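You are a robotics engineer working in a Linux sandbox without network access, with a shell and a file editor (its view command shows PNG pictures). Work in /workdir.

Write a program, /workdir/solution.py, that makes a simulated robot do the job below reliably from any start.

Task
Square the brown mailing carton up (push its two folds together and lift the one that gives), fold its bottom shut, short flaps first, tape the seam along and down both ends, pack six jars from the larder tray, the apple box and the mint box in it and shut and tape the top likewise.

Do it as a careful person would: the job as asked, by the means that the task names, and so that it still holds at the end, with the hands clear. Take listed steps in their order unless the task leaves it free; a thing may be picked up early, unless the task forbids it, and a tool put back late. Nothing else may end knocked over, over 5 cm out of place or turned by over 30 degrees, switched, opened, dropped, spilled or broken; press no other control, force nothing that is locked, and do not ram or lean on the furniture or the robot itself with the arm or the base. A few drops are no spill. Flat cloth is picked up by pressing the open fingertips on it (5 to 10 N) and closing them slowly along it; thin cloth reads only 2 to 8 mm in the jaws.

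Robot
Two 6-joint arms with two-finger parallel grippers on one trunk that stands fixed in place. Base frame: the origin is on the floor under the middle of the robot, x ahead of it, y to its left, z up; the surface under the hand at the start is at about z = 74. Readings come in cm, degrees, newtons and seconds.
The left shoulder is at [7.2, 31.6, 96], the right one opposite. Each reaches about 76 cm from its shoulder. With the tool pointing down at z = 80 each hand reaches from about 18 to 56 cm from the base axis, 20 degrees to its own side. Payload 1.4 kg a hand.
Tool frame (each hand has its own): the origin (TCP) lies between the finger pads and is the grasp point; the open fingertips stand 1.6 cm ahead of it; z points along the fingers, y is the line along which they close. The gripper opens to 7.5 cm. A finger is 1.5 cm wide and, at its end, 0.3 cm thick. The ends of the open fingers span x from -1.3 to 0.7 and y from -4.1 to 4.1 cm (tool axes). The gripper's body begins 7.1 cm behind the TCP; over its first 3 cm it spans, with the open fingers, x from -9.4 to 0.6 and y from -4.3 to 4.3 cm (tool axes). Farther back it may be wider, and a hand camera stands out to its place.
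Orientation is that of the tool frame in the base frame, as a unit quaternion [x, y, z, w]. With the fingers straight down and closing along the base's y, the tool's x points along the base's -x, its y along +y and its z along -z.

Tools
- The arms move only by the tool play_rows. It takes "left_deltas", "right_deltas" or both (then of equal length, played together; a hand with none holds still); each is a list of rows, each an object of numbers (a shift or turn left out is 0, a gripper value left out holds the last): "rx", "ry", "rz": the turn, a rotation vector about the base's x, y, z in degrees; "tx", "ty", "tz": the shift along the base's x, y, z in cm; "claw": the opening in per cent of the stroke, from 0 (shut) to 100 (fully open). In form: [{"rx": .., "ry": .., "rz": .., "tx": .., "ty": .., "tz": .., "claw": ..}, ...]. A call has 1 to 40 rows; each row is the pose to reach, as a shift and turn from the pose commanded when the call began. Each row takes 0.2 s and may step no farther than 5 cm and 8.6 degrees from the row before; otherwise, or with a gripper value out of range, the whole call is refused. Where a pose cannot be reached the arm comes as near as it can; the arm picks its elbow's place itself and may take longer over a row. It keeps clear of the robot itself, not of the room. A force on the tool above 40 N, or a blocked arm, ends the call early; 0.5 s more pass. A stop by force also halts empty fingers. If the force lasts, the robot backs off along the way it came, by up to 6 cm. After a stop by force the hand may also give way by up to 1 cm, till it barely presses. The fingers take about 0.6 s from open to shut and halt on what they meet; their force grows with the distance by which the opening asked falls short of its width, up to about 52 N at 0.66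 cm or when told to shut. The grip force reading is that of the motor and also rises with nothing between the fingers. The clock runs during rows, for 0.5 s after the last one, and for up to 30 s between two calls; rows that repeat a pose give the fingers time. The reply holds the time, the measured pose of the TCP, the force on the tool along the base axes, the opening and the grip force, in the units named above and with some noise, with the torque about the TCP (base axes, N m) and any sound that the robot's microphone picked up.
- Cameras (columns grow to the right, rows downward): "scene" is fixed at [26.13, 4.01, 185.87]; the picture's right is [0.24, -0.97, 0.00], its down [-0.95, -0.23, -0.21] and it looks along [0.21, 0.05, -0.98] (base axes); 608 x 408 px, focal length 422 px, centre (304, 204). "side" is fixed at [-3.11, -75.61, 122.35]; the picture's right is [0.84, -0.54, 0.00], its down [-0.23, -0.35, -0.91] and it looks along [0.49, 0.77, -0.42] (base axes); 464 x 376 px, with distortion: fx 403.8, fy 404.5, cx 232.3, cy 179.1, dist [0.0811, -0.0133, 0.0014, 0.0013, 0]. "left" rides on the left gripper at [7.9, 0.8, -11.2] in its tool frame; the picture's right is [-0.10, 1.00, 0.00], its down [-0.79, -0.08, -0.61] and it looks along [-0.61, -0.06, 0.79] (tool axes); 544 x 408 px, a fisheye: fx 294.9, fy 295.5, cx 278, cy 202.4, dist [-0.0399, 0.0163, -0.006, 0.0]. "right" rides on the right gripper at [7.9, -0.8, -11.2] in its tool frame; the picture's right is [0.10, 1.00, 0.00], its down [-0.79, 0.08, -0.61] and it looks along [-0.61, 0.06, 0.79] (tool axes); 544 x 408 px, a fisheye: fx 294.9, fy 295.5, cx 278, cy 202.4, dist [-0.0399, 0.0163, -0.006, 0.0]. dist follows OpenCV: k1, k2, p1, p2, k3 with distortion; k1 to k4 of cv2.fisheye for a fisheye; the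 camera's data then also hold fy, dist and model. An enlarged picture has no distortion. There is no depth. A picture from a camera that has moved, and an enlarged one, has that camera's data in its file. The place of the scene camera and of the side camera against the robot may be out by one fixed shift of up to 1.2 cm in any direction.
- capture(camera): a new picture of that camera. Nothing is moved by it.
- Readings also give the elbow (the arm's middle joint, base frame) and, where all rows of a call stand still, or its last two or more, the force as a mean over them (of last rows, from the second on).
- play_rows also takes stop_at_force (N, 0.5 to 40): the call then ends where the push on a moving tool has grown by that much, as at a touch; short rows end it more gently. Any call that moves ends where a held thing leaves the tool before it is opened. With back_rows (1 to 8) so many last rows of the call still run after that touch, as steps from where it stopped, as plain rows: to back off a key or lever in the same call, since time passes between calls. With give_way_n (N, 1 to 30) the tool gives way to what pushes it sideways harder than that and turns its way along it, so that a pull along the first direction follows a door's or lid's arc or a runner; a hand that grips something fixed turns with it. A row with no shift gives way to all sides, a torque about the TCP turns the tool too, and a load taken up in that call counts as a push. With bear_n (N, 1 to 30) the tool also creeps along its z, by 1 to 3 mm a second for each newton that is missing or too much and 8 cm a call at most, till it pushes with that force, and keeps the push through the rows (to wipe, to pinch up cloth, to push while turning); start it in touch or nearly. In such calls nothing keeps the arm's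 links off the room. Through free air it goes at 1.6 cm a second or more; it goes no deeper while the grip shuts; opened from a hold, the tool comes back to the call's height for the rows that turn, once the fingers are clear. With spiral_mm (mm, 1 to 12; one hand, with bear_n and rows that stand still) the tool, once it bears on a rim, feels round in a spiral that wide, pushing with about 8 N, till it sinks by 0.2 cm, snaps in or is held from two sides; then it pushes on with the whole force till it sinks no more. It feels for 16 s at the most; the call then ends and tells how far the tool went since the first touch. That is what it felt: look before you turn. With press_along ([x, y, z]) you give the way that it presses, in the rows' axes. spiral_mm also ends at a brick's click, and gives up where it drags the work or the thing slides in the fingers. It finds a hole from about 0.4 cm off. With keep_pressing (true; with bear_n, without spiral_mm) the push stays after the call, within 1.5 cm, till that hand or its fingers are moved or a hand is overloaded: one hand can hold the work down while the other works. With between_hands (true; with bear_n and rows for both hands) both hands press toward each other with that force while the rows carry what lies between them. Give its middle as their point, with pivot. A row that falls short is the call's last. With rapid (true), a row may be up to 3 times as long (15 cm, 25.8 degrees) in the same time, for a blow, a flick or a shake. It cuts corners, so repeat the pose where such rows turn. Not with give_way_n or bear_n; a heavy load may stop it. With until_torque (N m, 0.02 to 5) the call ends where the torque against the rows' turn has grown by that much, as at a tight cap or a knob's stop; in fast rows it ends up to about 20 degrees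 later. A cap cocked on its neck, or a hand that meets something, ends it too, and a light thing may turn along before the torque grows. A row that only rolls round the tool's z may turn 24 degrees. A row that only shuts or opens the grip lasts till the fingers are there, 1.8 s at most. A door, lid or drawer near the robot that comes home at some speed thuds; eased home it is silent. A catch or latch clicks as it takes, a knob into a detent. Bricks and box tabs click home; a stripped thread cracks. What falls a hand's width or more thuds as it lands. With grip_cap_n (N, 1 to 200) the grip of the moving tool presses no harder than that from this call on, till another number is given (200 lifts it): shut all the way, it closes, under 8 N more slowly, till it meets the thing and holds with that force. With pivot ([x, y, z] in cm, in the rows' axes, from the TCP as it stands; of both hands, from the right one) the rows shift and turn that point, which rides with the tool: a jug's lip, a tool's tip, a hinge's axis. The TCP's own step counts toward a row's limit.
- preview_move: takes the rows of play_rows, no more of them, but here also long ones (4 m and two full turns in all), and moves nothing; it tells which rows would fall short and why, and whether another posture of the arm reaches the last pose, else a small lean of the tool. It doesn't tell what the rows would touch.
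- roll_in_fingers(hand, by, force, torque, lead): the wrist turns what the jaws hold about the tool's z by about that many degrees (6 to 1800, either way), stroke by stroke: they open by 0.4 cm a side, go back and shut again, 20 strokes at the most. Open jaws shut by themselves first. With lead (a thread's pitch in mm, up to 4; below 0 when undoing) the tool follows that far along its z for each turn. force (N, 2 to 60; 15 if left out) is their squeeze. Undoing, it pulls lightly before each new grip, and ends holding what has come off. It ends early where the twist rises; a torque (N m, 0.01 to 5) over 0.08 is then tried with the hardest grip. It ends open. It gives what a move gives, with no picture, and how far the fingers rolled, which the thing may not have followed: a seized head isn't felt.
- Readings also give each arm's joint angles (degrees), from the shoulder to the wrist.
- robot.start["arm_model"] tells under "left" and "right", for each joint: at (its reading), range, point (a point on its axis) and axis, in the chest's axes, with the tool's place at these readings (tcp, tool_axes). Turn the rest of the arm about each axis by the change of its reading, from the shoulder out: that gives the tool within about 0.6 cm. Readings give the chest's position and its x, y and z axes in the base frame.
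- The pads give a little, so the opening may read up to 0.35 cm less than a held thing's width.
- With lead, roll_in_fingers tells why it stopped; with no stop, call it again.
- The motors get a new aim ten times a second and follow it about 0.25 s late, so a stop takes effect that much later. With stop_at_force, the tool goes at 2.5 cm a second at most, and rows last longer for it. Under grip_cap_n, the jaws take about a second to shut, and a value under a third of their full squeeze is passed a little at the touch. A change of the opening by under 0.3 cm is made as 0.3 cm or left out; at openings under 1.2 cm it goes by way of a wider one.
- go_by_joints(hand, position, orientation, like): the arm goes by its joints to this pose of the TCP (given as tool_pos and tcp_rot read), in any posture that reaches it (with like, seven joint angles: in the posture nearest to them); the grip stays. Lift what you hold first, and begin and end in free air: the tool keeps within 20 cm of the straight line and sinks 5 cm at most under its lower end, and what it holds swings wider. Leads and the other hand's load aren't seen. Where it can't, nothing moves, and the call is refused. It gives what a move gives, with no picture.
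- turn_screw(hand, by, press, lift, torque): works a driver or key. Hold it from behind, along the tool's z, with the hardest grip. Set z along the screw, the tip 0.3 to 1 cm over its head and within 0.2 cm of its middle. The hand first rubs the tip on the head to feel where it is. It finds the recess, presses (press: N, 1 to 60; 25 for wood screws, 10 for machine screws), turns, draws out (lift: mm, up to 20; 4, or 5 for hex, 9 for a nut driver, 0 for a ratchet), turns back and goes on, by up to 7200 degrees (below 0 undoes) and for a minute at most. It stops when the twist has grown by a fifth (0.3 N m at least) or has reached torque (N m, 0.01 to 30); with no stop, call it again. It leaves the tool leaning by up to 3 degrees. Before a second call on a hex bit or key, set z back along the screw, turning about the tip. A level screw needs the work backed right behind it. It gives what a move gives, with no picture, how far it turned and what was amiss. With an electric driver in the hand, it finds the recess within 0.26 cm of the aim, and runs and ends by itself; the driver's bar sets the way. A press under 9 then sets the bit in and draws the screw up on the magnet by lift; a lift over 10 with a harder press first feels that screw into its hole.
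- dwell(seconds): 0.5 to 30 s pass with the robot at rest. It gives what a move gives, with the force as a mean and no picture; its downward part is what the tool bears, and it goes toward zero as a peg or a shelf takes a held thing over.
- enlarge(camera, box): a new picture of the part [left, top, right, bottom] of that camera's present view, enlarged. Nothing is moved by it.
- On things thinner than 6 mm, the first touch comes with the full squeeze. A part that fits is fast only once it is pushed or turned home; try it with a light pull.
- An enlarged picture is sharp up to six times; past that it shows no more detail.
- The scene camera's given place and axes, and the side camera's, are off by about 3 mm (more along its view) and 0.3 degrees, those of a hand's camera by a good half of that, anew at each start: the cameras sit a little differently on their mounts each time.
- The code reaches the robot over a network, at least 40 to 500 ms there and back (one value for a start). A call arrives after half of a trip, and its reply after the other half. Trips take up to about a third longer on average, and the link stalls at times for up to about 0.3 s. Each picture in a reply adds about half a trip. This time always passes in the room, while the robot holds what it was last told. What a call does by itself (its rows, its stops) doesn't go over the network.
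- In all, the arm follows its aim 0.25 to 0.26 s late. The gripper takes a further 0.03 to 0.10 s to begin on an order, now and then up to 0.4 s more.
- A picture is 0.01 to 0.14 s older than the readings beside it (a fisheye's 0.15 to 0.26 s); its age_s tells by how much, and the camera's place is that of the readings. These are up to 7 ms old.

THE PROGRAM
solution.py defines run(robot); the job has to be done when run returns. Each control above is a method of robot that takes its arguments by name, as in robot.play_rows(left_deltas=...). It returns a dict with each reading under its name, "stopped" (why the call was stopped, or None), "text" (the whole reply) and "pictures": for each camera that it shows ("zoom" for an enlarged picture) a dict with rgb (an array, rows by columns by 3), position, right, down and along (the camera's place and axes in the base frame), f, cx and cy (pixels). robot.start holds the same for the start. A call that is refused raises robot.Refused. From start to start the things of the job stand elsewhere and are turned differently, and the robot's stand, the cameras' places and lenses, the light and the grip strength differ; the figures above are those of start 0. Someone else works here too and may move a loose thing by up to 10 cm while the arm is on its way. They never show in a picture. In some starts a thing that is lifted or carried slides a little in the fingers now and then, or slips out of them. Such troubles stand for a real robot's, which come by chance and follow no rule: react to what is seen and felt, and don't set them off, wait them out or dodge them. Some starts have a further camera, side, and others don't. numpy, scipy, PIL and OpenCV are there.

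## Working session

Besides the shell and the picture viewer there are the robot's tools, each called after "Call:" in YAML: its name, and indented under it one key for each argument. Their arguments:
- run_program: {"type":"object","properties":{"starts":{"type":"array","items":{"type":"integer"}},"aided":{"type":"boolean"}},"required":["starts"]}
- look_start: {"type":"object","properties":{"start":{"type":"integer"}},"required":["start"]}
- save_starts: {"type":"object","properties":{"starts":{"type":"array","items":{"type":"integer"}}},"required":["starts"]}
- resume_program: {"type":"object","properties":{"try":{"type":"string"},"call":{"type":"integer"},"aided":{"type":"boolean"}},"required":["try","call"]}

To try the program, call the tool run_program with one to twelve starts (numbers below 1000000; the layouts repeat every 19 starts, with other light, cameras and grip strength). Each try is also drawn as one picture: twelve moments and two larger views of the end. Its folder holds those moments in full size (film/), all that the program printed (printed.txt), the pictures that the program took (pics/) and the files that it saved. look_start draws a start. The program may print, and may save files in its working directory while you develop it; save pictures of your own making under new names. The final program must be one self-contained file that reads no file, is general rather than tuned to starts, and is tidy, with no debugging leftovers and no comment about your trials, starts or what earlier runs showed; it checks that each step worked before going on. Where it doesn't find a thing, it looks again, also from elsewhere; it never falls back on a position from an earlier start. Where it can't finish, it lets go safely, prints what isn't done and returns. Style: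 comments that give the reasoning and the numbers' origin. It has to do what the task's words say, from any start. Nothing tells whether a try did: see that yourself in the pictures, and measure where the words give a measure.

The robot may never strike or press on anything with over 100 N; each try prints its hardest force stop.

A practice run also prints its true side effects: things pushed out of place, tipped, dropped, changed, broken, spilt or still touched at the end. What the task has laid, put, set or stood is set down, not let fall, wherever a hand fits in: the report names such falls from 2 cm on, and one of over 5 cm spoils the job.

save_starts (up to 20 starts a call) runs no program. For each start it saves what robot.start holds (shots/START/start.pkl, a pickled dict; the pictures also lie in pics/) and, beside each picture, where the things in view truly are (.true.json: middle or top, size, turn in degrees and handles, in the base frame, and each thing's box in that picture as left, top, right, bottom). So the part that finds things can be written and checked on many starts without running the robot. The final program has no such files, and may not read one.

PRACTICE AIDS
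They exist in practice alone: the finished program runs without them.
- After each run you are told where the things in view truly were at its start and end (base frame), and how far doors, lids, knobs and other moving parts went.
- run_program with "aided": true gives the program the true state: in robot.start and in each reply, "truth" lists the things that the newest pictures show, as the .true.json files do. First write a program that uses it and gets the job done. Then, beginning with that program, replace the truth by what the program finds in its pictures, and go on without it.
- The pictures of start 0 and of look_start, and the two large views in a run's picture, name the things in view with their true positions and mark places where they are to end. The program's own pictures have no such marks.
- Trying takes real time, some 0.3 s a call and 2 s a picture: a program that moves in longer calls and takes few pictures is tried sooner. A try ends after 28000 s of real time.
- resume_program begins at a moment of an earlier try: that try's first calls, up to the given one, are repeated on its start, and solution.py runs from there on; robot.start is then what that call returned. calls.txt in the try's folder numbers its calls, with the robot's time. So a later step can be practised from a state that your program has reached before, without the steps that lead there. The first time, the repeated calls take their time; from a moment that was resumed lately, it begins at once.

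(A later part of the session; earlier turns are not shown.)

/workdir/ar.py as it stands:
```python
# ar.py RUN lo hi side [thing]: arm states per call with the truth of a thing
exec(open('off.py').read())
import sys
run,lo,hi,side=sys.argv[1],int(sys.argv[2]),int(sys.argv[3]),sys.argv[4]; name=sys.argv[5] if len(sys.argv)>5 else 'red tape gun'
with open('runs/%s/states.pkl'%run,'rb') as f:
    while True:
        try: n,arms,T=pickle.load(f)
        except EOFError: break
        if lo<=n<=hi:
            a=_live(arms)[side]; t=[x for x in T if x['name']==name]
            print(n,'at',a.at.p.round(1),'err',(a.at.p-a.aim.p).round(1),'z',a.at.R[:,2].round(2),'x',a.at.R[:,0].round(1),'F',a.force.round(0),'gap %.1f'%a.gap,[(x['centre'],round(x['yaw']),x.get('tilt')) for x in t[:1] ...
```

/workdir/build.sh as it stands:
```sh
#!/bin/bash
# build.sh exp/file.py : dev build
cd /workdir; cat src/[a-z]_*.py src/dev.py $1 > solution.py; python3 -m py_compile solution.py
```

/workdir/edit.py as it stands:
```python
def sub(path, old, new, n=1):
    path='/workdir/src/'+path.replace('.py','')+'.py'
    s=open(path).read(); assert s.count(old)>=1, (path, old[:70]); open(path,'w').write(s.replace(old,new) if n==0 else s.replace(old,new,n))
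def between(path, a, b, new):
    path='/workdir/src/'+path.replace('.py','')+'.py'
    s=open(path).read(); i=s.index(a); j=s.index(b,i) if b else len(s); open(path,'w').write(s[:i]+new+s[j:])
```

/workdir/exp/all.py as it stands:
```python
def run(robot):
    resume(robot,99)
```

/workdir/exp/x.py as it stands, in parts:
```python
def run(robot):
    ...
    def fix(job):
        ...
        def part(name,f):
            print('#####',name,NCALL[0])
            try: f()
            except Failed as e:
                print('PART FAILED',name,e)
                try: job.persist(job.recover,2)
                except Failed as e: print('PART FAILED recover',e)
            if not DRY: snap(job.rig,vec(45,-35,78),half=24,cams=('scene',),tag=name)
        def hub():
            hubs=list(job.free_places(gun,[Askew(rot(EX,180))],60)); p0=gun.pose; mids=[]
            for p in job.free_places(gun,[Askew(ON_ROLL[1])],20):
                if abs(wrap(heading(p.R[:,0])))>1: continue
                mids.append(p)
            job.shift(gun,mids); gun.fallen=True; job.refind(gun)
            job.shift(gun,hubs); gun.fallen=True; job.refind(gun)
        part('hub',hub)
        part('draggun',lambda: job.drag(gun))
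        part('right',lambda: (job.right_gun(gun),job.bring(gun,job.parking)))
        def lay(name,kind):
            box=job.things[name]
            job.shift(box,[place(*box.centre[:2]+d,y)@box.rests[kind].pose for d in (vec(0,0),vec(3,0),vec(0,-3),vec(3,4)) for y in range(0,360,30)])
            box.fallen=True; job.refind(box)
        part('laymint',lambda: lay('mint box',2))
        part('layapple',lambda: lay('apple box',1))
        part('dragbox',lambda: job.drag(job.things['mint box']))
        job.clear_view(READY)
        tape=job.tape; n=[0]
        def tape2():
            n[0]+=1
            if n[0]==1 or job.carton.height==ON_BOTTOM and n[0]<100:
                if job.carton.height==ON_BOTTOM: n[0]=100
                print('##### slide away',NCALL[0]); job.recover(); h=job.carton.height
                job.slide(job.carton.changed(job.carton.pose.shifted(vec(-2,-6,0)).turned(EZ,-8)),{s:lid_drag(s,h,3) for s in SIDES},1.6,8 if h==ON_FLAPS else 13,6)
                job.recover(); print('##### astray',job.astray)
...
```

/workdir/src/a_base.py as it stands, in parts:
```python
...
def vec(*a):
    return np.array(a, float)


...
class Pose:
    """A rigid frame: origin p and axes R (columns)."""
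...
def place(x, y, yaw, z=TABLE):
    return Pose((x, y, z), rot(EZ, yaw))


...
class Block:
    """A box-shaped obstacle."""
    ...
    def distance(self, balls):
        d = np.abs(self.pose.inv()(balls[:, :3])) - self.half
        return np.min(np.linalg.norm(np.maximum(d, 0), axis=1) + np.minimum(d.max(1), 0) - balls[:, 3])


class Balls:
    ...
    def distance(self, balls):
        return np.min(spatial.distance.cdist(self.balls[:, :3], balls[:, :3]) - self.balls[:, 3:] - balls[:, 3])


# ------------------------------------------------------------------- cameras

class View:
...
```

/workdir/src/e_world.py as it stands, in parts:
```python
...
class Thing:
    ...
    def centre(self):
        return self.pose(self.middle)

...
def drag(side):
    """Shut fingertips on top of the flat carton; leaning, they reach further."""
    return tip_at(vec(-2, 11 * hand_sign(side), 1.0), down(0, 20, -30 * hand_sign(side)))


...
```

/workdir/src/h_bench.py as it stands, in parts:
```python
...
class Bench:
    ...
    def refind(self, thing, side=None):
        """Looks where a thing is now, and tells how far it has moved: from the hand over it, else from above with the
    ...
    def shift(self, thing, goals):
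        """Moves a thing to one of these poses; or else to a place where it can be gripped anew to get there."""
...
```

```bash
cd /workdir && cat > e1.py <<'EOF'
exec(open('/workdir/edit.py').read())
sub('a_base','''        return np.min(spatial.distance.cdist(self.balls[:, :3], balls[:, :3]) - self.balls[:, 3:] - balls[:, 3])
''','''        return np.min(spatial.distance.cdist(self.balls[:, :3], balls[:, :3]) - self.balls[:, 3:] - balls[:, 3])


STAND = Block(Pose((0, 0, 80)), (32, 86, 8))      # the plate that carries both arms
''')
EOF
python3 e1.py; ./build.sh exp/all.py; export OMP_NUM_THREADS=1; (for n in 8 0 14 9; do echo "## $n"; python3 dryall.py $n 2>&1 | tail -12 | cut -c1-200; done > /tmp/d1.txt &  for n in 1 5 7 17; do echo "## $n"; python3 dryall.py $n 2>&1 | tail -12| cut -c1-200; done > /tmp/d2.txt; wait); cat /tmp/d1.txt /tmp/d2.txt
```

```text
## 8
LAYOUT 8 (14, 26.5) time 729 calls 333
[1] 0s margins 2.36 2.15 2.01 4.35 2.15
[1] 0s shift tape gun 15 2.65 ('right', array([ 29.4, -44. ,  76.9]), array([0., 0., 1.]))
[321] 0s shift tape gun 13 2.65 ('right', array([ 44.5, -32.5,  76.9]), array([0., 0., 1.]))
## 0
LAYOUT 0 (19, 36.5) time 745 calls 344
[1] 0s margins 2.36 2.15 2.05 4.35 2.23
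[1] 0s shift tape gun 18 2.65 ('right', array([ 28.7, -37.8,  76.9]), array([0., 0., 1.]))
[240] 0s shift mint box 14 3.38 ('right', array([ 41. , -39. ,  77.6]), array([0., 0., 1.]))
[332] 0s shift tape gun 13 2.65 ('right', array([ 48.2, -24.3,  76.9]), array([0., 0., 1.]))
## 14
LAYOUT 14 (24, 41.5) time 740 calls 343
[1] 0s margins 2.36 2.0 2.07 4.35 2.32
[1] 0s shift tape gun 19 2.32 ('right', array([ 32. , -37.7,  76.9]), array([0., 0., 1.]))
[212] 0s shift jar 6 27 4.18 ('left', array([41. , 45. , 77.7]), array([0., 0., 1.]))
  LIMIT [218] lower:1996 <put:2018 {('l', 'tray'): -0.2}
[331] 0s shift tape gun 10 2.2 ('right', array([ 55.1, -16.7,  76.9]), array([0., 0., 1.]))
## 9
[1] 0s margins 1.48 1.47 2.77 3.24 2.47
[1] 0s shift tape gun 16 2.65 ('right', array([ 38.7, -41.8,  76.9]), array([0., 0., 1.]))
[186] 0s shift jar 4 28 4.43 ('left', array([41. , 36. , 77.3]), array([0., 0., 1.]))
[210] 0s shift jar 5 13 1.79 ('left', array([41. , 27. , 77.3]), array([0., 0., 1.]))
[234] 0s shift jar 6 14 6.46 ('left', array([41. , 36. , 77.3]), array([0., 0., 1.]))
[272] 0s shift mint box 4 1.35 ('right', array([ 47. , -48. ,  77.6]), array([0., 0., 1.]))
[329] 0s MISHAP the second long flap does not shut
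[336] 0s MISHAP the second long flap does not shut
[342] 0s MISHAP the second long flap does not shut
[348] 0s MISHAP the second long flap does not shut
[354] 0s MISHAP the second long flap does not shut
FAILED 16 fold the top shut the second long flap does not shut
## 1
LAYOUT 1 (29, 21.5) time 786 calls 365
[1] 0s margins 2.36 2.15 2.46 4.16 2.71
[1] 0s shift tape gun 6 1.23 ('right', array([ 36.7, -48.7,  76.9]), array([0., 0., 1.]))
[199] 0s shift jar 5 16 1.64 ('left', array([38. , 18. , 77.3]), array([0., 0., 1.]))
[223] 0s shift jar 6 22 6.73 ('left', array([38. , 27. , 77.3]), array([0., 0., 1.]))
[261] 0s shift mint box 4 1.9 ('right', array([ 41. , -57. ,  77.6]), array([0., 0., 1.]))
[353] 0s shift tape gun 18 2.65 ('right', array([ 59.1, -37.8,  76.9]), array([0., 0., 1.]))
## 5
LAYOUT 5 (29, 41.5) time 785 calls 365
[1] 0s margins 2.36 2.15 2.07 4.35 2.13
[1] 0s shift tape gun 17 2.13 ('right', array([ 34. , -39.7,  76.9]), array([0., 0., 1.]))
[199] 0s shift jar 5 19 1.8 ('left', array([38. , 36. , 77.3]), array([0., 0., 1.]))
[223] 0s shift jar 6 18 3.29 ('left', array([38. , 45. , 77.3]), array([0., 0., 1.]))
[262] 0s shift mint box 5 2.71 ('right', array([ 47. , -36. ,  77.6]), array([0., 0., 1.]))
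[353] 0s shift tape gun 10 1.35 ('right', array([ 60.1, -17.9,  76.9]), array([0., 0., 1.]))
## 7
LAYOUT 7 (19, 26.5) time 753 calls 344
[1] 0s margins 2.36 2.15 2.49 4.35 2.23
[1] 0s shift tape gun 16 2.23 ('right', array([ 27.4, -46. ,  76.9]), array([0., 0., 1.]))
[227] 0s shift apple box 14 3.8 ('right', array([ 41. , -48. ,  77.6]), array([0., 0., 1.]))
[332] 0s shift tape gun 10 2.23 ('right', array([ 48.8, -30. ,  76.9]), array([0., 0., 1.]))
## 17
LAYOUT 17 (24, 31.5) time 728 calls 333
[1] 0s margins 2.36 2.15 2.28 4.35 2.65
[1] 0s shift tape gun 16 2.65 ('right', array([ 34.7, -41.8,  76.9]), array([0., 0., 1.]))
[321] 0s shift tape gun 13 2.65 ('right', array([ 54.3, -26.3,  76.9]), array([0., 0., 1.]))
```

```bash
cd /workdir && export OMP_NUM_THREADS=1; python3 dryall.py 9 v 2>&1 | grep "level\|upright\|LIMIT" | head -8 | cut -c1-250; grep -H "level second" runs/084*/log.txt runs/077*/log.txt | sed 's/runs.//; s/.log.txt//' | awk '{printf "%s %s %s | ", substr($1,1,12),$5,$6} END{print ""}'; grep "upright" runs/084_start218/log.txt
```

```text
flat (49.1 1.2 -23) lane (47.5 -6.0 -15) standing (45.0 -11.0 126) spot (44.0 -6.0 115) upright (43.0 1.0 130) parking (38.0 -46.0 60) cpu 33
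[75] 0s level first -1.66 1.71
[84] 0s level second -8.46 1.34
[320] 0s level first -1.87 2.04
[329] 0s level second -7.17 2.28
[336] 0s level second -7.13 2.4
[342] 0s level second -7.13 2.4
[348] 0s level second -7.13 2.4
084_start218 -0.66 -0.09 | 084_start218 -0.53 -0.04 | 084_start219 -0.72 0.03 | 084_start219 -0.61 0.07 | 084_start220 -0.92 -0.25 | 084_start220 -0.83 -0.24 | 084_start221 -0.58 0.36 | 084_start221 -0.47 0.22 | 084_start222 -0.44 -0.27 | 084_start223 -0.49 0.45 | 084_start223 -0.47 0.51 | 084_start224 -0.79 -0.34 | 084_start224 -0.67 -0.12 | 084_start224 -0.54 0.08 | 084_start224 -0.63 0.42 | 084_start224 -0.63 0.11 | 084_start224 1.75 0.29 | 084_start225 -0.57 0.12 | 084_start225 -0.57 0.62 | 084_start225 -0.54 0.45 | 084_start226 -0.29 0.12 | 084_start226 0.02 2.93 | 084_start226 -0.18 0.34 | 084_start226 -0.16 0.22 | 084_start226 -0.19 0.02 | 084_start226 -0.28 0.17 | 084_start227 -0.91 0.09 | 084_start227 -0.89 0.07 | 084_start228 -0.61 -0.04 | 084_start228 -0.5 0.21 | 084_start229 -0.76 -0.1 | 077_start209 -0.77 -0.07 | 077_start209 -0.67 0.04 | 077_start210 -1.03 0.14 | 077_start210 -0.86 0.32 | 077_start211 -0.81 -0.18 | 077_start211 -0.64 -0.17 | 077_start212 -0.49 -0.18 | 077_start212 -0.42 -0.36 | 077_start213 -0.85 0.0 | 077_start213 -0.73 0.01 | 077_start215 -0.69 -0.07 | 077_start215 -0.52 0.22 | 077_start216 -0.92 0.01 | 077_start216 -0.79 0.24 | 077_start217 -0.78 0.51 | 
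flat (49.6 1.4 -23) lane (47.5 -6.0 -15) standing (45.0 -12.0 126) spot (44.0 -6.0 115) upright (43.0 1.0 134) parking (38.0 -46.0 60) cpu 38
```

```bash
cd /workdir && python3 - <<'EOF'
s=open('/workdir/exp/x.py').read()
s=s.replace('''            job.shift(box,[place(*box.centre[:2]+d,y)@box.rests[kind].pose for d in (vec(0,0),vec(3,0),vec(0,-3),vec(3,4)) for y in range(0,360,30)])
''','''            goals=[place(*p,y)@box.rests[kind].pose for p in {2:((58,-42),(55,-42),(52,-44),(56,-36)),1:((48,-30),(46,-33),(44,-30))}[kind] for y in range(0,360,30)]
            for _ in range(3):
                if box.rest is box.rests[0]: job.shift(box,goals)
''').replace("        part('draggun',lambda: job.drag(gun))\n","").replace("job.shift(gun,mids); gun.fallen=True; job.refind(gun)","job.shift(gun,mids)").replace("job.shift(gun,hubs); gun.fallen=True; job.refind(gun)","job.shift(gun,hubs)")
s=s.replace("        part('layapple',lambda: lay('apple box',1))\n        part('dragbox',lambda: job.drag(job.things['mint box']))","        part('dragbox',lambda: job.drag(job.things['mint box']))\n        part('layapple',lambda: lay('apple box',1))")
open('/workdir/exp/x.py','w').write(s)
EOF
./build.sh exp/x.py; cp exp/x.py exp/mishaps.py
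```

```text
(no output)
```

Call:
resume_program:
  try: "084_start223"
  call: 102
  aided: true

```text
start 223: the program ran to its end; ended at 1430 s after 623 calls; force stops 0; side effects: none; picture: runs/089_start223/film.png
truly, at the start (base frame, cm): jar middle [49.5, 45.7, 77.7], turned -81.0 degrees; brown mailing carton inside top [43.8, 17.5, 81.8], turned -90.0 degrees; jar middle [41.6, 37.3, 77.7], turned -90.0 degrees; jar middle [49.5, 37.3, 77.7], turned -99.0 degrees; jar middle [57.4, 45.7, 77.7], turned -90.0 degrees; jar middle [57.4, 37.3, 77.7], turned -81.0 degrees; jar middle [41.6, 45.7, 77.7], turned -99.0 degrees; apple box middle [45.5, -33.0, 77.6], turned -90.0 degrees; mint box middle [56.5, -33.0, 77.6], turned -90.0 degrees; brown mailing carton back bottom flap middle [39.4, 2.5, 75.1], turned to 0.0 degrees (shut 90.0, open 0.0); brown mailing carton right bottom flap middle [39.8, -1.0, 74.4], turned to -0.0 degrees (shut 90.0, open 0.0); brown mailing carton front bottom flap middle [39.4, 17.5, 74.2], turned to 0.0 degrees (shut 90.0, open 0.0); brown mailing carton back wall middle [48.1, 2.5, 75.1], turned to 178.0 degrees (shut 90.0, open 0.0); brown mailing carton right wall middle [48.0, -1.0, 74.4], turned to 2.0 degrees (shut 90.0, open 0.0); brown mailing carton left bottom flap middle [39.8, 21.0, 74.8], turned to 0.0 degrees (shut 90.0, open 0.0); brown mailing carton left wall middle [48.1, 21.0, 74.8], turned to 2.0 degrees (shut 90.0, open 0.0)
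truly, at the end (base frame, cm): brown mailing carton middle [46.5, 2.8, 79.0], turned -56.0 degrees; jar middle [33.9, 0.3, 78.0], turned -45.0 degrees; jar middle [35.0, 5.3, 78.0], turned -167.0 degrees; jar middle [41.3, 4.8, 78.0], turned -124.0 degrees; jar middle [39.7, -0.5, 77.6], turned -131.0 degrees; jar middle [44.8, 0.0, 77.8], turned -136.0 degrees; jar middle [37.2, -4.7, 77.6], turned 173.0 degrees; apple box middle [46.8, -6.3, 78.3], turned 127.0 degrees; mint box middle [41.0, -9.5, 78.3], turned 73.0 degrees; larder tray middle [49.5, 41.5, 74.7], turned -90.0 degrees; brown mailing carton right top flap middle [44.3, -7.6, 83.4], turned to 90.0 degrees (shut 90.0, open 0.0); brown mailing carton back wall middle [33.8, -5.7, 79.0], turned to 90.1 degrees (shut 90.0, open 0.0); brown mailing carton left wall middle [33.9, 7.8, 79.0], turned to 89.9 degrees (shut 90.0, open 0.0); brown mailing carton right wall middle [46.4, -10.8, 79.0], turned to 89.9 degrees (shut 90.0, open 0.0); brown mailing carton back top flap middle [36.9, -3.6, 83.8], turned to 90.3 degrees (shut 90.0, open 0.0); red tape gun middle [51.6, -18.6, 76.9], turned 0.0 degrees
truly, parts that move: brown mailing carton back bottom flap turns from 90 (shut) to 0 (open) degrees: 0 at the start, -0.9 to 90.4 on the way, 90 at the end; brown mailing carton right bottom flap turns from 90 (shut) to 0 (open) degrees: -0 at the start, -0 to 109.8 on the way, 89.7 at the end; brown mailing carton front bottom flap turns from 90 (shut) to 0 (open) degrees: 0 at the start, -1.5 to 90.3 on the way, 90 at the end; brown mailing carton back wall turns from 90 (shut) to 0 (open) degrees: 178 at the start, 89.8 to 178 on the way, 90.1 at the end; brown mailing carton right wall turns from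 90 (shut) to 0 (open) degrees: 2 at the start, 2 to 90.4 on the way, 89.9 at the end; brown mailing carton left bottom flap turns from 90 (shut) to 0 (open) degrees: 0 at the start, 0 to 107.7 on the way, 89.7 at the end; brown mailing carton left wall turns from 90 (shut) to 0 (open) degrees: 2 at the start, 2 to 90.4 on the way, 89.9 at the end; brown mailing carton front top flap turns from 90 (shut) to 0 (open) degrees: 1.4 at the start, -8.3 to 90.3 on the way, 90.3 at the end
DONE up to 18
```

```bash
cd /workdir && cut -c1-190 runs/089_start223/log.txt | grep -v " fits \| askew \|search jar\| C [SUL]T\? at\|true place\| short \|packed" | head -90
```

```text
RESUME (np.float64(0.02), -84, '084_start223', 4)
##### hub 102
[102] 0s shift tape gun 12 1.32 ('right', array([ 33.5, -42. ,  81.4]), array([-0.8, -0.7,  0. ]))
[105] 211s search tape gun  fisheye moved [ 0.1 -0.3] up [0. 0. 1.] | true [ 32.8 -38.6  76.9] yaw 70 tilt 0 err [ 0.6 -1.   0. ]
[122] 244s search tape gun F scene moved [-0.3 -0.1] up [-0.8 -0.7  0. ] | true [ 31.6 -40.9  82.7] yaw 0 tilt 90 err [ 0.4 -1.2 -0.1]
[122] 244s shift tape gun 8 -inf None
[122] 244s drag tape gun right [ 33.63 -42.1   84.7 ] [6. 0. 0.] [ 0.   -0.17 -0.98] 1.81
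[139] 271s search tape gun F scene moved [ 1.  -0.6] up [-0.8 -0.7  0. ] | true [ 38.6 -41.4  82.7] yaw -7 tilt 90 err [ 0.4 -1.2 -0.1]
[140] T hub: C [32.9, -11.8, 86.4] yaw -54 tilt 90; red tape gun [38.6, -41.4, 82.7] yaw -7 tilt 90
##### right 140
[140] 271s right gun [ 40.66 -42.84  79.35] [-0.76 -0.65  0.  ]
[140] 271s shift tape gun 7 2.42 ('right', array([ 38.8, -41. ,  78.3]), array([ 0.1, -0.4,  0.9]))
[159] 309s search tape gun F scene moved [-0.2  0.6] up [0. 0. 1.] | true [ 37.4 -37.6  76.9] yaw -57 tilt 0 err [ 0.5 -1.3  0. ]
[159] 309s right gun [ 40.62 -41.36  76.9 ] [0. 0. 1.]
[159] 309s shift tape gun 14 2.65 ('right', array([ 34. , -37.7,  76.9]), array([0., 0., 1.]))
[162] 317s search tape gun  fisheye moved [ 0.2 -0.5] up [0. 0. 1.] | true [ 37.4 -37.6  76.9] yaw -57 tilt 0 err [ 0.7 -1.8  0. ]
[173] T right: C [32.9, -11.8, 86.4] yaw -54 tilt 90; frontB=0; frontT=1; red tape gun [32.8, -38.7, 76.9] yaw 70 tilt 0; rightB=0; rightT=-0; rightW=89
##### laymint 173
[173] 340s shift mint box 5 3.13 ('right', array([ 41. , -45. ,  77.6]), array([0., 0., 1.]))
[175] 344s search mint box  fisheye moved [-0.1 -0. ] up [0. 0. 1.] | true [ 56.5 -33.   77.6] yaw -90 tilt 0 err [ 0.4 -1.3  0. ]
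[185] 363s shift mint box 16 3.4 ('right', array([ 58. , -42. ,  76.8]), array([-1.,  0.,  0.]))
[187] 367s search mint box  fisheye moved [ 0.2 -0.3] up [0. 0. 1.] | true [ 40.6 -43.9  77.6] yaw 180 tilt 0 err [ 0.6 -1.4  0. ]
[204] 394s search mint box F scene moved [ 0.1 -0.1] up [-1.  0.  0.] | true [ 57.5 -40.8  76.8] yaw -90 tilt 90 err [ 0.6 -1.3  0. ]
[205] T laymint: C [32.9, -11.8, 86.4] yaw -54 tilt 90; red tape gun [32.8, -38.7, 76.9] yaw 70 tilt 0
##### dragbox 205
[205] 394s drag mint box right [ 58.07 -42.08  79.75] [-1.55  5.8   0.  ] [ 0.09 -0.15 -0.98] 2.24
[225] 420s search mint box F scene moved [  8.  -11.5] up [-1.  0.  0.] | true [ 64.  -46.4  76.8] yaw -43 tilt 90 err [ 0.6 -1.4  0. ]
[226] T dragbox: C [32.9, -11.8, 86.4] yaw -54 tilt 90; red tape gun [32.8, -38.7, 76.9] yaw 70 tilt 0
##### layapple 226
[226] 420s shift apple box 14 0.91 ('right', array([ 48. , -30. ,  75.7]), array([0., 1., 0.]))
[229] 428s search apple box  fisheye moved [-0.3 -0.1] up [0. 0. 1.] | true [ 45.5 -33.   77.6] yaw -90 tilt 0 err [ 0.3 -1.3  0. ]
[246] 454s search apple box F scene moved [ 0.2 -0.2] up [0. 1. 0.] | true [ 47.7 -29.1  75.7] yaw 180 tilt 90 err [ 0.5 -1.1  0. ]
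[247] T layapple: C [32.9, -11.8, 86.4] yaw -54 tilt 90; red tape gun [32.8, -38.7, 76.9] yaw 70 tilt 0
===== 5 fold the bottom shut call 249 t 461
  [272] play_rows STOPPED: stopped in row 9 (left hand): the held thing left the tool; the commanded pose is now the 
  [273] play_rows STOPPED: stopped in row 2 (left hand): the held thing left the tool; the commanded pose is now the 
[281] 532s level first -0.02 -0.07
[292] 552s level second -0.37 0.16
===== 6 tape the bottom call 292 t 552
##### slide away 292
[299] 565s right gun [ 33.67 -35.6   76.9 ] [0. 0. 1.]
[313] 592s right gun [ 33.67 -35.6   76.9 ] [0. 0. 1.]
##### astray True
[328] 622s level second -0.35 0.29
[330] 626s search tape gun  fisheye moved [-0.1 -0.5] up [0. 0. 1.] | true [ 32.8 -38.7  76.9] yaw 70 tilt 0 err [ 0.4 -1.1  0. ]
[337] 638s hub [-0.03  0.07  0.16] 0.49
[338] 641s roller (-13.55, -4.5) [-0.07  0.38 -0.29]
  [339] | heard: rip
[339] 644s roller (-12.55, -3.2) [-0.2   0.08 -0.04]
  [340] | heard: rip
[340] 645s roller (-12.55, -0.9) [-0.56  0.06 -0.05]
[341] 648s roller (-10.2, 1.7) [ 0.15  0.33 -0.29]
  [342] | heard: rip
[342] 650s roller (-10.2, 1.2) [-0.08 -0.02  0.14]
  [343] | heard: rip, rip
[343] 652s roller (-3, 1.2) [0.36 0.08 0.11]
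  [348] | heard: rip, rip
[348] 661s roller (4, 1.2) [0.33 0.27 0.02]
  [349] | heard: rip, rip
[349] 663s roller (10.1, 1.2) [ 0.57  0.05 -0.02]
[350] 666s roller (13.1, -1.3) [-0.21  0.23  0.06]
  [351] | heard: rip
[351] 668s roller (12.55, -1.3) [ 0.38 -0.18 -0.07]
  [352] | heard: rip
[352] 669s roller (12.55, -3.4) [ 0.33 -0.14  0.24]
  [353] | heard: rip
[353] 670s roller (12.55, -4.5) [ 0.31 -0.1   0.03]
[354] 672s roller (12.55, -4.5) [ 0.27 -0.09  0.1 ]
  [355] | heard: snap
[355] 673s roller (12.55, -4.5) [ 0.04  0.15 -0.08]
[355] 673s strip True 1.0
[356] 675s roller (16.0, -4.5) [0.06 0.38 0.04]
[360] 686s roller (-6, 8) [ 0.1  -0.1   0.15]
===== 7 turn the carton over call 367 t 701
===== 8 pack jar 1 call 402 t 782
===== 9 pack jar 2 call 418 t 812
===== 10 pack jar 3 call 434 t 841
===== 11 pack jar 4 call 450 t 869
===== 12 pack jar 5 call 466 t 898
  [472] LIMIT left room -5.0 at row 3/4 [58.9  37.08 87.82] [ -2.  68.  22.  87.  96. -95.]
===== 13 pack jar 6 call 482 t 926
  [489] LIMIT left room -5.8 at row 3/4 [59.07 45.17 87.82] [-22.  68.  22.  86.  90. 111.]
===== 14 pack the apple box call 499 t 965
[500] 969s shift apple box 4 0.83 ('right', array([ 47. , -33. ,  77.6]), array([0., 0., 1.]))
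[502] 976s search apple box  fisheye moved [-0.2  0.2] up [0. 1. 0.] | true [ 47.7 -29.1  75.7] yaw 180 tilt 90 err [ 0.3 -0.9  0. ]
[514] 1003s search apple box  fisheye moved [ 0.5 -0.2] up [0. 0. 1.] | true [ 46.9 -32.1  77.6] yaw -120 tilt 0 err [ 0.6 -1.1  0. ]
[529] 1039s search apple box  fisheye moved [0.3 0.1] up [0. 0. 1.] | true [47.8 -6.6 78.3] yaw 130 tilt 0 err [ 0.8 -0.8  0.1]
===== 15 pack the mint box call 529 t 1039
[529] 1039s shift mint box 0 -inf None
[529] 1039s drag mint box right [ 64.56 -47.83  79.75] [-9.9  9.9  0. ] [ 0.43 -0.25 -0.87] 3.19
```

View /workdir/runs/089_start223/film.png

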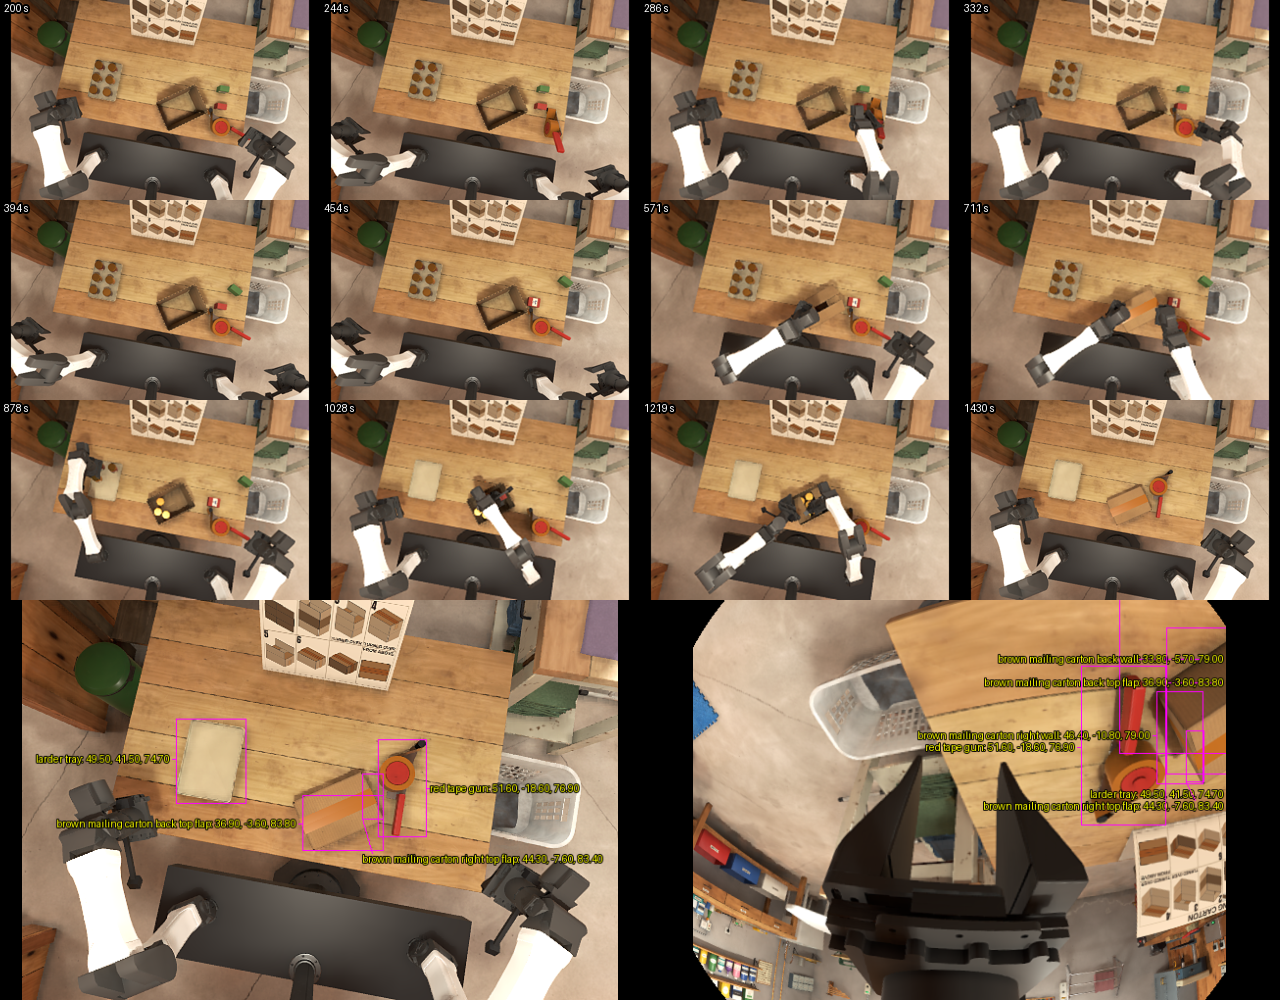

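```bash
cd /workdir && cut -c1-190 runs/089_start223/log.txt | grep -v " fits \| askew \|search jar\| C [SUL]T\? at\|true place\| short \|packed\|roller\|heard" | sed -n '/===== 15/,$p'; python3 ar.py 089_start223 206 218 right "mint box" | cut -c1-170;  python3 ar.py 089_start223 530 543 right "mint box" | cut -c1-170
```

```text
===== 15 pack the mint box call 529 t 1039
[529] 1039s shift mint box 0 -inf None
[529] 1039s drag mint box right [ 64.56 -47.83  79.75] [-9.9  9.9  0. ] [ 0.43 -0.25 -0.87] 3.19
[547] 1070s search mint box F scene moved [ 7.9 -8.5] up [0. 1. 0.] | true [ 62.  -45.1  75.7] yaw 148 tilt 90 err [ 0.5 -1.3  0. ]
[547] 1070s shift mint box 0 -inf None
[547] 1070s drag mint box right [ 62.52 -46.4   77.55] [-7.07  7.07  0.  ] [ 0.3  -0.17 -0.94] 2.57
[566] 1100s search mint box F scene moved [-1.   0.5] up [0. 1. 0.] | true [ 53.9 -37.5  75.7] yaw 149 tilt 90 err [ 0.5 -1.3  0. ]
[566] 1100s shift mint box 7 1.48 ('right', array([ 44. , -39. ,  77.6]), array([0., 0., 1.]))
[569] 1112s search mint box  fisheye moved [-0.1 -0.2] up [0. 1. 0.] | true [ 53.9 -37.5  75.7] yaw 149 tilt 90 err [ 0.4 -1.5  0. ]
[581] 1138s search mint box  fisheye moved [ 0.1 -0.2] up [0. 0. 1.] | true [ 43.8 -37.9  77.6] yaw 0 tilt 0 err [ 0.3 -1.3  0. ]
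  [587] LIMIT right room -2.2 at row 1/16 [ 44.29 -39.16  93.01] [-10.  47.  51.  90.  91. -11.]
[595] 1164s search mint box  fisheye moved [0.2 0.2] up [-0. -0.  1.] | true [ 42.2 -10.1  78.3] yaw 76 tilt 0 err [ 0.7 -0.8  0.1]
===== 16 fold the top shut call 595 t 1164
[628] 1239s level first 0.2 0.23
[639] 1259s level second -0.37 0.22
===== 17 tape the top call 639 t 1259
##### slide away 639
[644] 1269s right gun [ 33.67 -35.6   76.9 ] [0. 0. 1.]
[657] 1294s right gun [ 33.67 -35.6   76.9 ] [0. 0. 1.]
##### astray True
[672] 1324s level second -0.35 0.26
[674] 1327s search tape gun  fisheye moved [-0.1 -0.3] up [0. 0. 1.] | true [ 32.7 -38.5  76.9] yaw 69 tilt 0 err [ 0.4 -1.   0. ]
[681] 1338s hub [0.11 0.04 0.22] 0.49
[699] 1372s strip True 1.0
===== 18 put the tape gun back call 711 t 1400
[711] 1400s shift tape gun 12 2.65 ('right', array([ 54.2, -19.9,  76.9]), array([0., 0., 1.]))
[713] 1408s search tape gun  fisheye moved [ 0.7 -0. ] up [0. 0. 1.] | true [ 33.4 -38.4  76.9] yaw 71 tilt 0 err [ 0.6 -0.9  0. ]
[725] 1429s search tape gun  scene moved [-0.3  0. ] up [0. 0. 1.] | true [ 51.6 -18.6  76.9] yaw 0 tilt 0 err [ 0.6 -1.1  0. ]
DONE up to 18
206 at [ 14.  -55.9  98. ] err [-0.   0.1 -0. ] z [ 0.01  0.   -1.  ] x [-0.5  0.9 -0. ] F [-0. -0.  0.] gap 5.4 [([57.5, -40.8, 76.8], -90, 90)]
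207 at [ 58.  -41.4  85.4] err [-0.   0.2  0.1] z [ 0.09 -0.14 -0.99] x [ 0.3  1.  -0.1] F [ 2. -0.  0.] gap 0.0 [([58.3, -41.4, 76.8], 151, 90)]
208 at [ 57.9 -41.6  83.1] err [-0.1 -0.  -0.2] z [ 0.09 -0.14 -0.99] x [ 0.3  1.  -0.1] F [ 4. -0.  0.] gap 0.0 [([64.0, -46.4, 76.8], -43, 90)]
209 at [ 58.  -41.5  81.9] err [-0.1  0.1  0. ] z [ 0.09 -0.14 -0.99] x [ 0.3  1.  -0.1] F [ 2. -0. -0.] gap 0.0 [([64.0, -46.4, 76.8], -43, 90)]
210 at [ 58.  -41.5  81.7] err [0.  0.1 0.1] z [ 0.09 -0.14 -0.99] x [ 0.3  1.  -0.1] F [-1.  0.  0.] gap 0.0 [([64.0, -46.4, 76.8], -43, 90)]
211 at [ 58.1 -41.5  81.5] err [0.1 0.1 0.2] z [ 0.09 -0.14 -0.99] x [ 0.3  1.  -0.1] F [ 0.  0. -0.] gap 0.0 [([64.0, -46.4, 76.8], -43, 90)]
212 at [ 57.9 -41.5  81. ] err [-0.2  0.  -0. ] z [ 0.09 -0.14 -0.99] x [ 0.3  1.  -0.1] F [ 4. -1.  0.] gap 0.0 [([64.0, -46.4, 76.8], -43, 90)]
213 at [ 57.9 -41.6  80.8] err [-0.1  0.   0.1] z [ 0.09 -0.14 -0.99] x [ 0.3  1.  -0.1] F [ 2. -1.  0.] gap 0.0 [([64.0, -46.4, 76.8], -43, 90)]
214 at [ 58.  -41.5  80.6] err [-0.   0.1  0.2] z [ 0.09 -0.14 -0.99] x [ 0.3  1.  -0.1] F [-2.  0.  0.] gap 0.0 [([64.0, -46.4, 76.8], -43, 90)]
215 at [ 58.1 -41.5  80.3] err [0.  0.  0.2] z [ 0.09 -0.14 -0.99] x [ 0.3  1.  -0.1] F [ 0. -0.  1.] gap 0.0 [([64.0, -46.4, 76.8], -43, 90)]
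216 at [ 57.8 -41.4  79.8] err [-0.2  0.1 -0.3] z [ 0.08 -0.15 -0.98] x [ 0.3  1.  -0.1] F [ 2. -0. -0.] gap 0.0 [([64.0, -46.4, 76.8], -43, 90)]
217 at [ 55.2 -34.1  79.5] err [-1.2  1.7 -0.6] z [ 0.04 -0.08 -1.  ] x [ 0.2  1.  -0.1] F [ 2. -1.  0.] gap 0.0 [([64.0, -46.4, 76.8], -43, 90)]
218 at [ 56.3 -35.6  85. ] err [-0.1  0.1 -0.1] z [ 0.08 -0.14 -0.99] x [ 0.3  1.  -0.1] F [ 1.  1. -1.] gap 0.0 [([64.0, -46.4, 76.8], -43, 90)]
530 at [ 63.6 -44.3  85.5] err [ 0.1 -0.   0.2] z [ 0.42 -0.24 -0.87] x [-0.3  0.9 -0.4] F [-4.  1.  0.] gap 0.0 [([64.0, -46.4, 76.8], -43, 90)]
531 at [ 63.9 -47.2  85.1] err [ 0.  -0.   0.1] z [ 0.43 -0.25 -0.86] x [-0.2  0.9 -0.4] F [-3.  1. -0.] gap 0.0 [([64.0, -46.4, 76.8], -43, 90)]
532 at [ 64.  -47.2  83.2] err [ 0.1 -0.1  0.2] z [ 0.43 -0.26 -0.86] x [-0.2  0.9 -0.4] F [ 1. -1.  0.] gap 0.0 [([64.0, -46.4, 76.8], -43, 90)]
533 at [ 63.9 -47.1  81.8] err [0.1 0.  0.1] z [ 0.43 -0.25 -0.87] x [-0.2  0.9 -0.4] F [ 5. -1. -0.] gap 0.0 [([64.0, -46.4, 76.8], -43, 90)]
534 at [ 64.1 -47.3  81.7] err [ 0.3 -0.1  0.4] z [ 0.43 -0.25 -0.86] x [-0.2  0.9 -0.4] F [-3.  0. -0.] gap 0.0 [([64.0, -46.4, 76.8], 148, 90)]
535 at [ 64.1 -47.3  81.6] err [ 0.3 -0.1  0.6] z [ 0.44 -0.26 -0.86] x [-0.2  0.9 -0.4] F [ 0. -1.  4.] gap 0.0 [([64.1, -46.5, 76.8], -27, 90)]
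536 at [ 64.5 -47.2  81.6] err [ 0.7 -0.1  0.9] z [ 0.45 -0.26 -0.85] x [-0.2  0.9 -0.4] F [-3.  1.  6.] gap 0.0 [([64.2, -46.5, 76.9], -27, 90)]
537 at [ 64.7 -47.4  81.6] err [ 0.9 -0.3  1.2] z [ 0.47 -0.26 -0.85] x [-0.2  0.9 -0.4] F [-7.  1.  7.] gap 0.0 [([64.4, -46.6, 77.0], -28, 90)]
538 at [ 64.2 -47.2  81.6] err [ 0.4 -0.1 -0. ] z [ 0.44 -0.25 -0.86] x [-0.2  0.9 -0.4] F [ 5. -0.  5.] gap 0.0 [([64.1, -46.4, 76.8], 139, 90)]
539 at [ 50.7 -35.8  79.8] err [-3.2  1.5 -1.8] z [ 0.32 -0.18 -0.93] x [-0.3  0.9 -0.3] F [ 1.  0. -1.] gap 0.0 [([62.0, -45.1, 75.7], 148, 90)]
540 at [ 53.8 -37.3  86.3] err [-0.1 -0.  -0.3] z [ 0.43 -0.25 -0.87] x [-0.2  0.9 -0.4] F [-0.  0. -3.] gap 0.0 [([62.0, -45.1, 75.7], 148, 90)]
541 at [ 53.8 -37.3  86.4] err [-0.1 -0.  -0.3] z [ 0.43 -0.25 -0.87] x [-0.2  0.9 -0.4] F [ 0.  1. -0.] gap 0.0 [([62.0, -45.1, 75.7], 148, 90)]
542 at [ 14.2 -56.2  97.8] err [ 0.2 -0.2 -0.2] z [-0. -0. -1.] x [-0.5  0.9 -0. ] F [ 1.  0. -1.] gap 0.0 [([62.0, -45.1, 75.7], 148, 90)]
543 at [ 14.2 -56.2  97.8] err [ 0.2 -0.2 -0.2] z [-0. -0. -1.] x [-0.5  0.9 -0. ] F [ 1.  0. -1.] gap 0.0 [([62.0, -45.1, 75.7], 148, 90)]
```

```bash
cd /workdir && cat build.sh && wc -l src/* && cat exp/all.py && grep -n "note(" src/*.py
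```

```text
#!/bin/bash
# build.sh exp/file.py : dev build
cd /workdir; cat src/[a-z]_*.py src/dev.py $1 > solution.py; python3 -m py_compile solution.py
   331 src/a_base.py
   293 src/b_robot.py
   112 src/c_see.py
   253 src/c_things.py
   115 src/d_calib.py
   274 src/dev.py
   365 src/e_world.py
   128 src/e_xfit.py
    74 src/f_plan.py
   108 src/g_strip.py
   368 src/h_bench.py
   644 src/i_job.py
  3065 total
def run(robot):
    resume(robot,99)
src/c_things.py:229:        Bench.note(None, "askew", round(score(pose)), pose(HUB).round(1), pose.R[2].round(2))
src/c_things.py:242:    Bench.note(None, "hub", shift, float(scores.max()))
src/dev.py:164:def _note(self,*w): print('[%d] %.0fs'%(NCALL[0],Rig.time),*[x.round(2) if isinstance(x,np.ndarray) else round(x,2) if isinstance(x,float) else x for x in w])
src/dev.py:208:    if w[0]!='fit': return _note(self,*w)
src/dev.py:214:    _note(self,'C %s%s at (%.1f %.1f %.0f) moved %s %.0f s %.0f/%.2f A %s sk %.0f'%('L' if c.lying else 'SU'[c.height==ON_BOTTOM],'T'*c.taped,*c.middle[:2],heading(c.pose.R[:,0]),d.round(1),wrap(heading(c.pose.R[:,0])-heading(g.pose.R[:,0])),fit.score,fit.share,[round(a) for a in c.angles],c.skew),o)
src/dev.py:224:    _note(self,'search',thing.name,'F'*fallen,view.model or 'scene','NONE' if r is None else 'moved %s up %s'%((r(mid)-thing.pose(mid))[:2].round(1),r.R[2].round(1)),'' if t is None else '| true %s yaw %.0f tilt %s'%(np.round(t['centre']+self.off,1),t['yaw'],t.get('tilt'))+('' if r is None else ' err %s'%(r(mid)-t['centre']-self.off).round(1)))
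src/dev.py:235:    if o: d,p,t=min(o,key=lambda e:e[0]); _note(self,'   true place off',p[:2]-slot[:2],'z',p[2],'tilt',t.get('tilt'))
src/g_strip.py:40:        Bench.note(self, "roller", self.stop[:2], self.miss())
src/h_bench.py:102:        self.note("fits", thing.name, [(round(float(s), 2), p(thing.middle).round(1).tolist()) for s, p in fits[:6]])
src/h_bench.py:273:        self.note("drag", thing.name, side, thing.top, shift, first.R[:, 2], margin)
src/h_bench.py:300:        self.note("shift", thing.name, len(now), margin, move and (move[1][0], move[0](thing.middle).round(1), move[0].R[2].round(1)))
src/h_bench.py:334:            self.note("right gun", gun.pose(HUB), gun.pose.R[2])
src/i_job.py:56:        self.note("margins", a, b, c, d, e)
src/i_job.py:89:            self.note("fit", view, fit)
src/i_job.py:188:            self.note("shrunk", rise, span, shrunk)
src/i_job.py:295:            self.note("short", flap, arm.at.p[2] - arm.aim.p[2])
src/i_job.py:398:        self.note("level", which, miss[2], miss @ self.carton.pose.R[:, 1])
src/i_job.py:444:        self.note("strip", whole, strip.harder)
src/i_job.py:540:            self.note("blocked", frame.inv()(arm.at.p) - hold.p)
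src/i_job.py:552:        self.note("packed", thing.name, found and frame.inv()(found.p) - frame.inv()(thing.pose.p))
src/i_job.py:617:                self.note("MISHAP", mishap)
```

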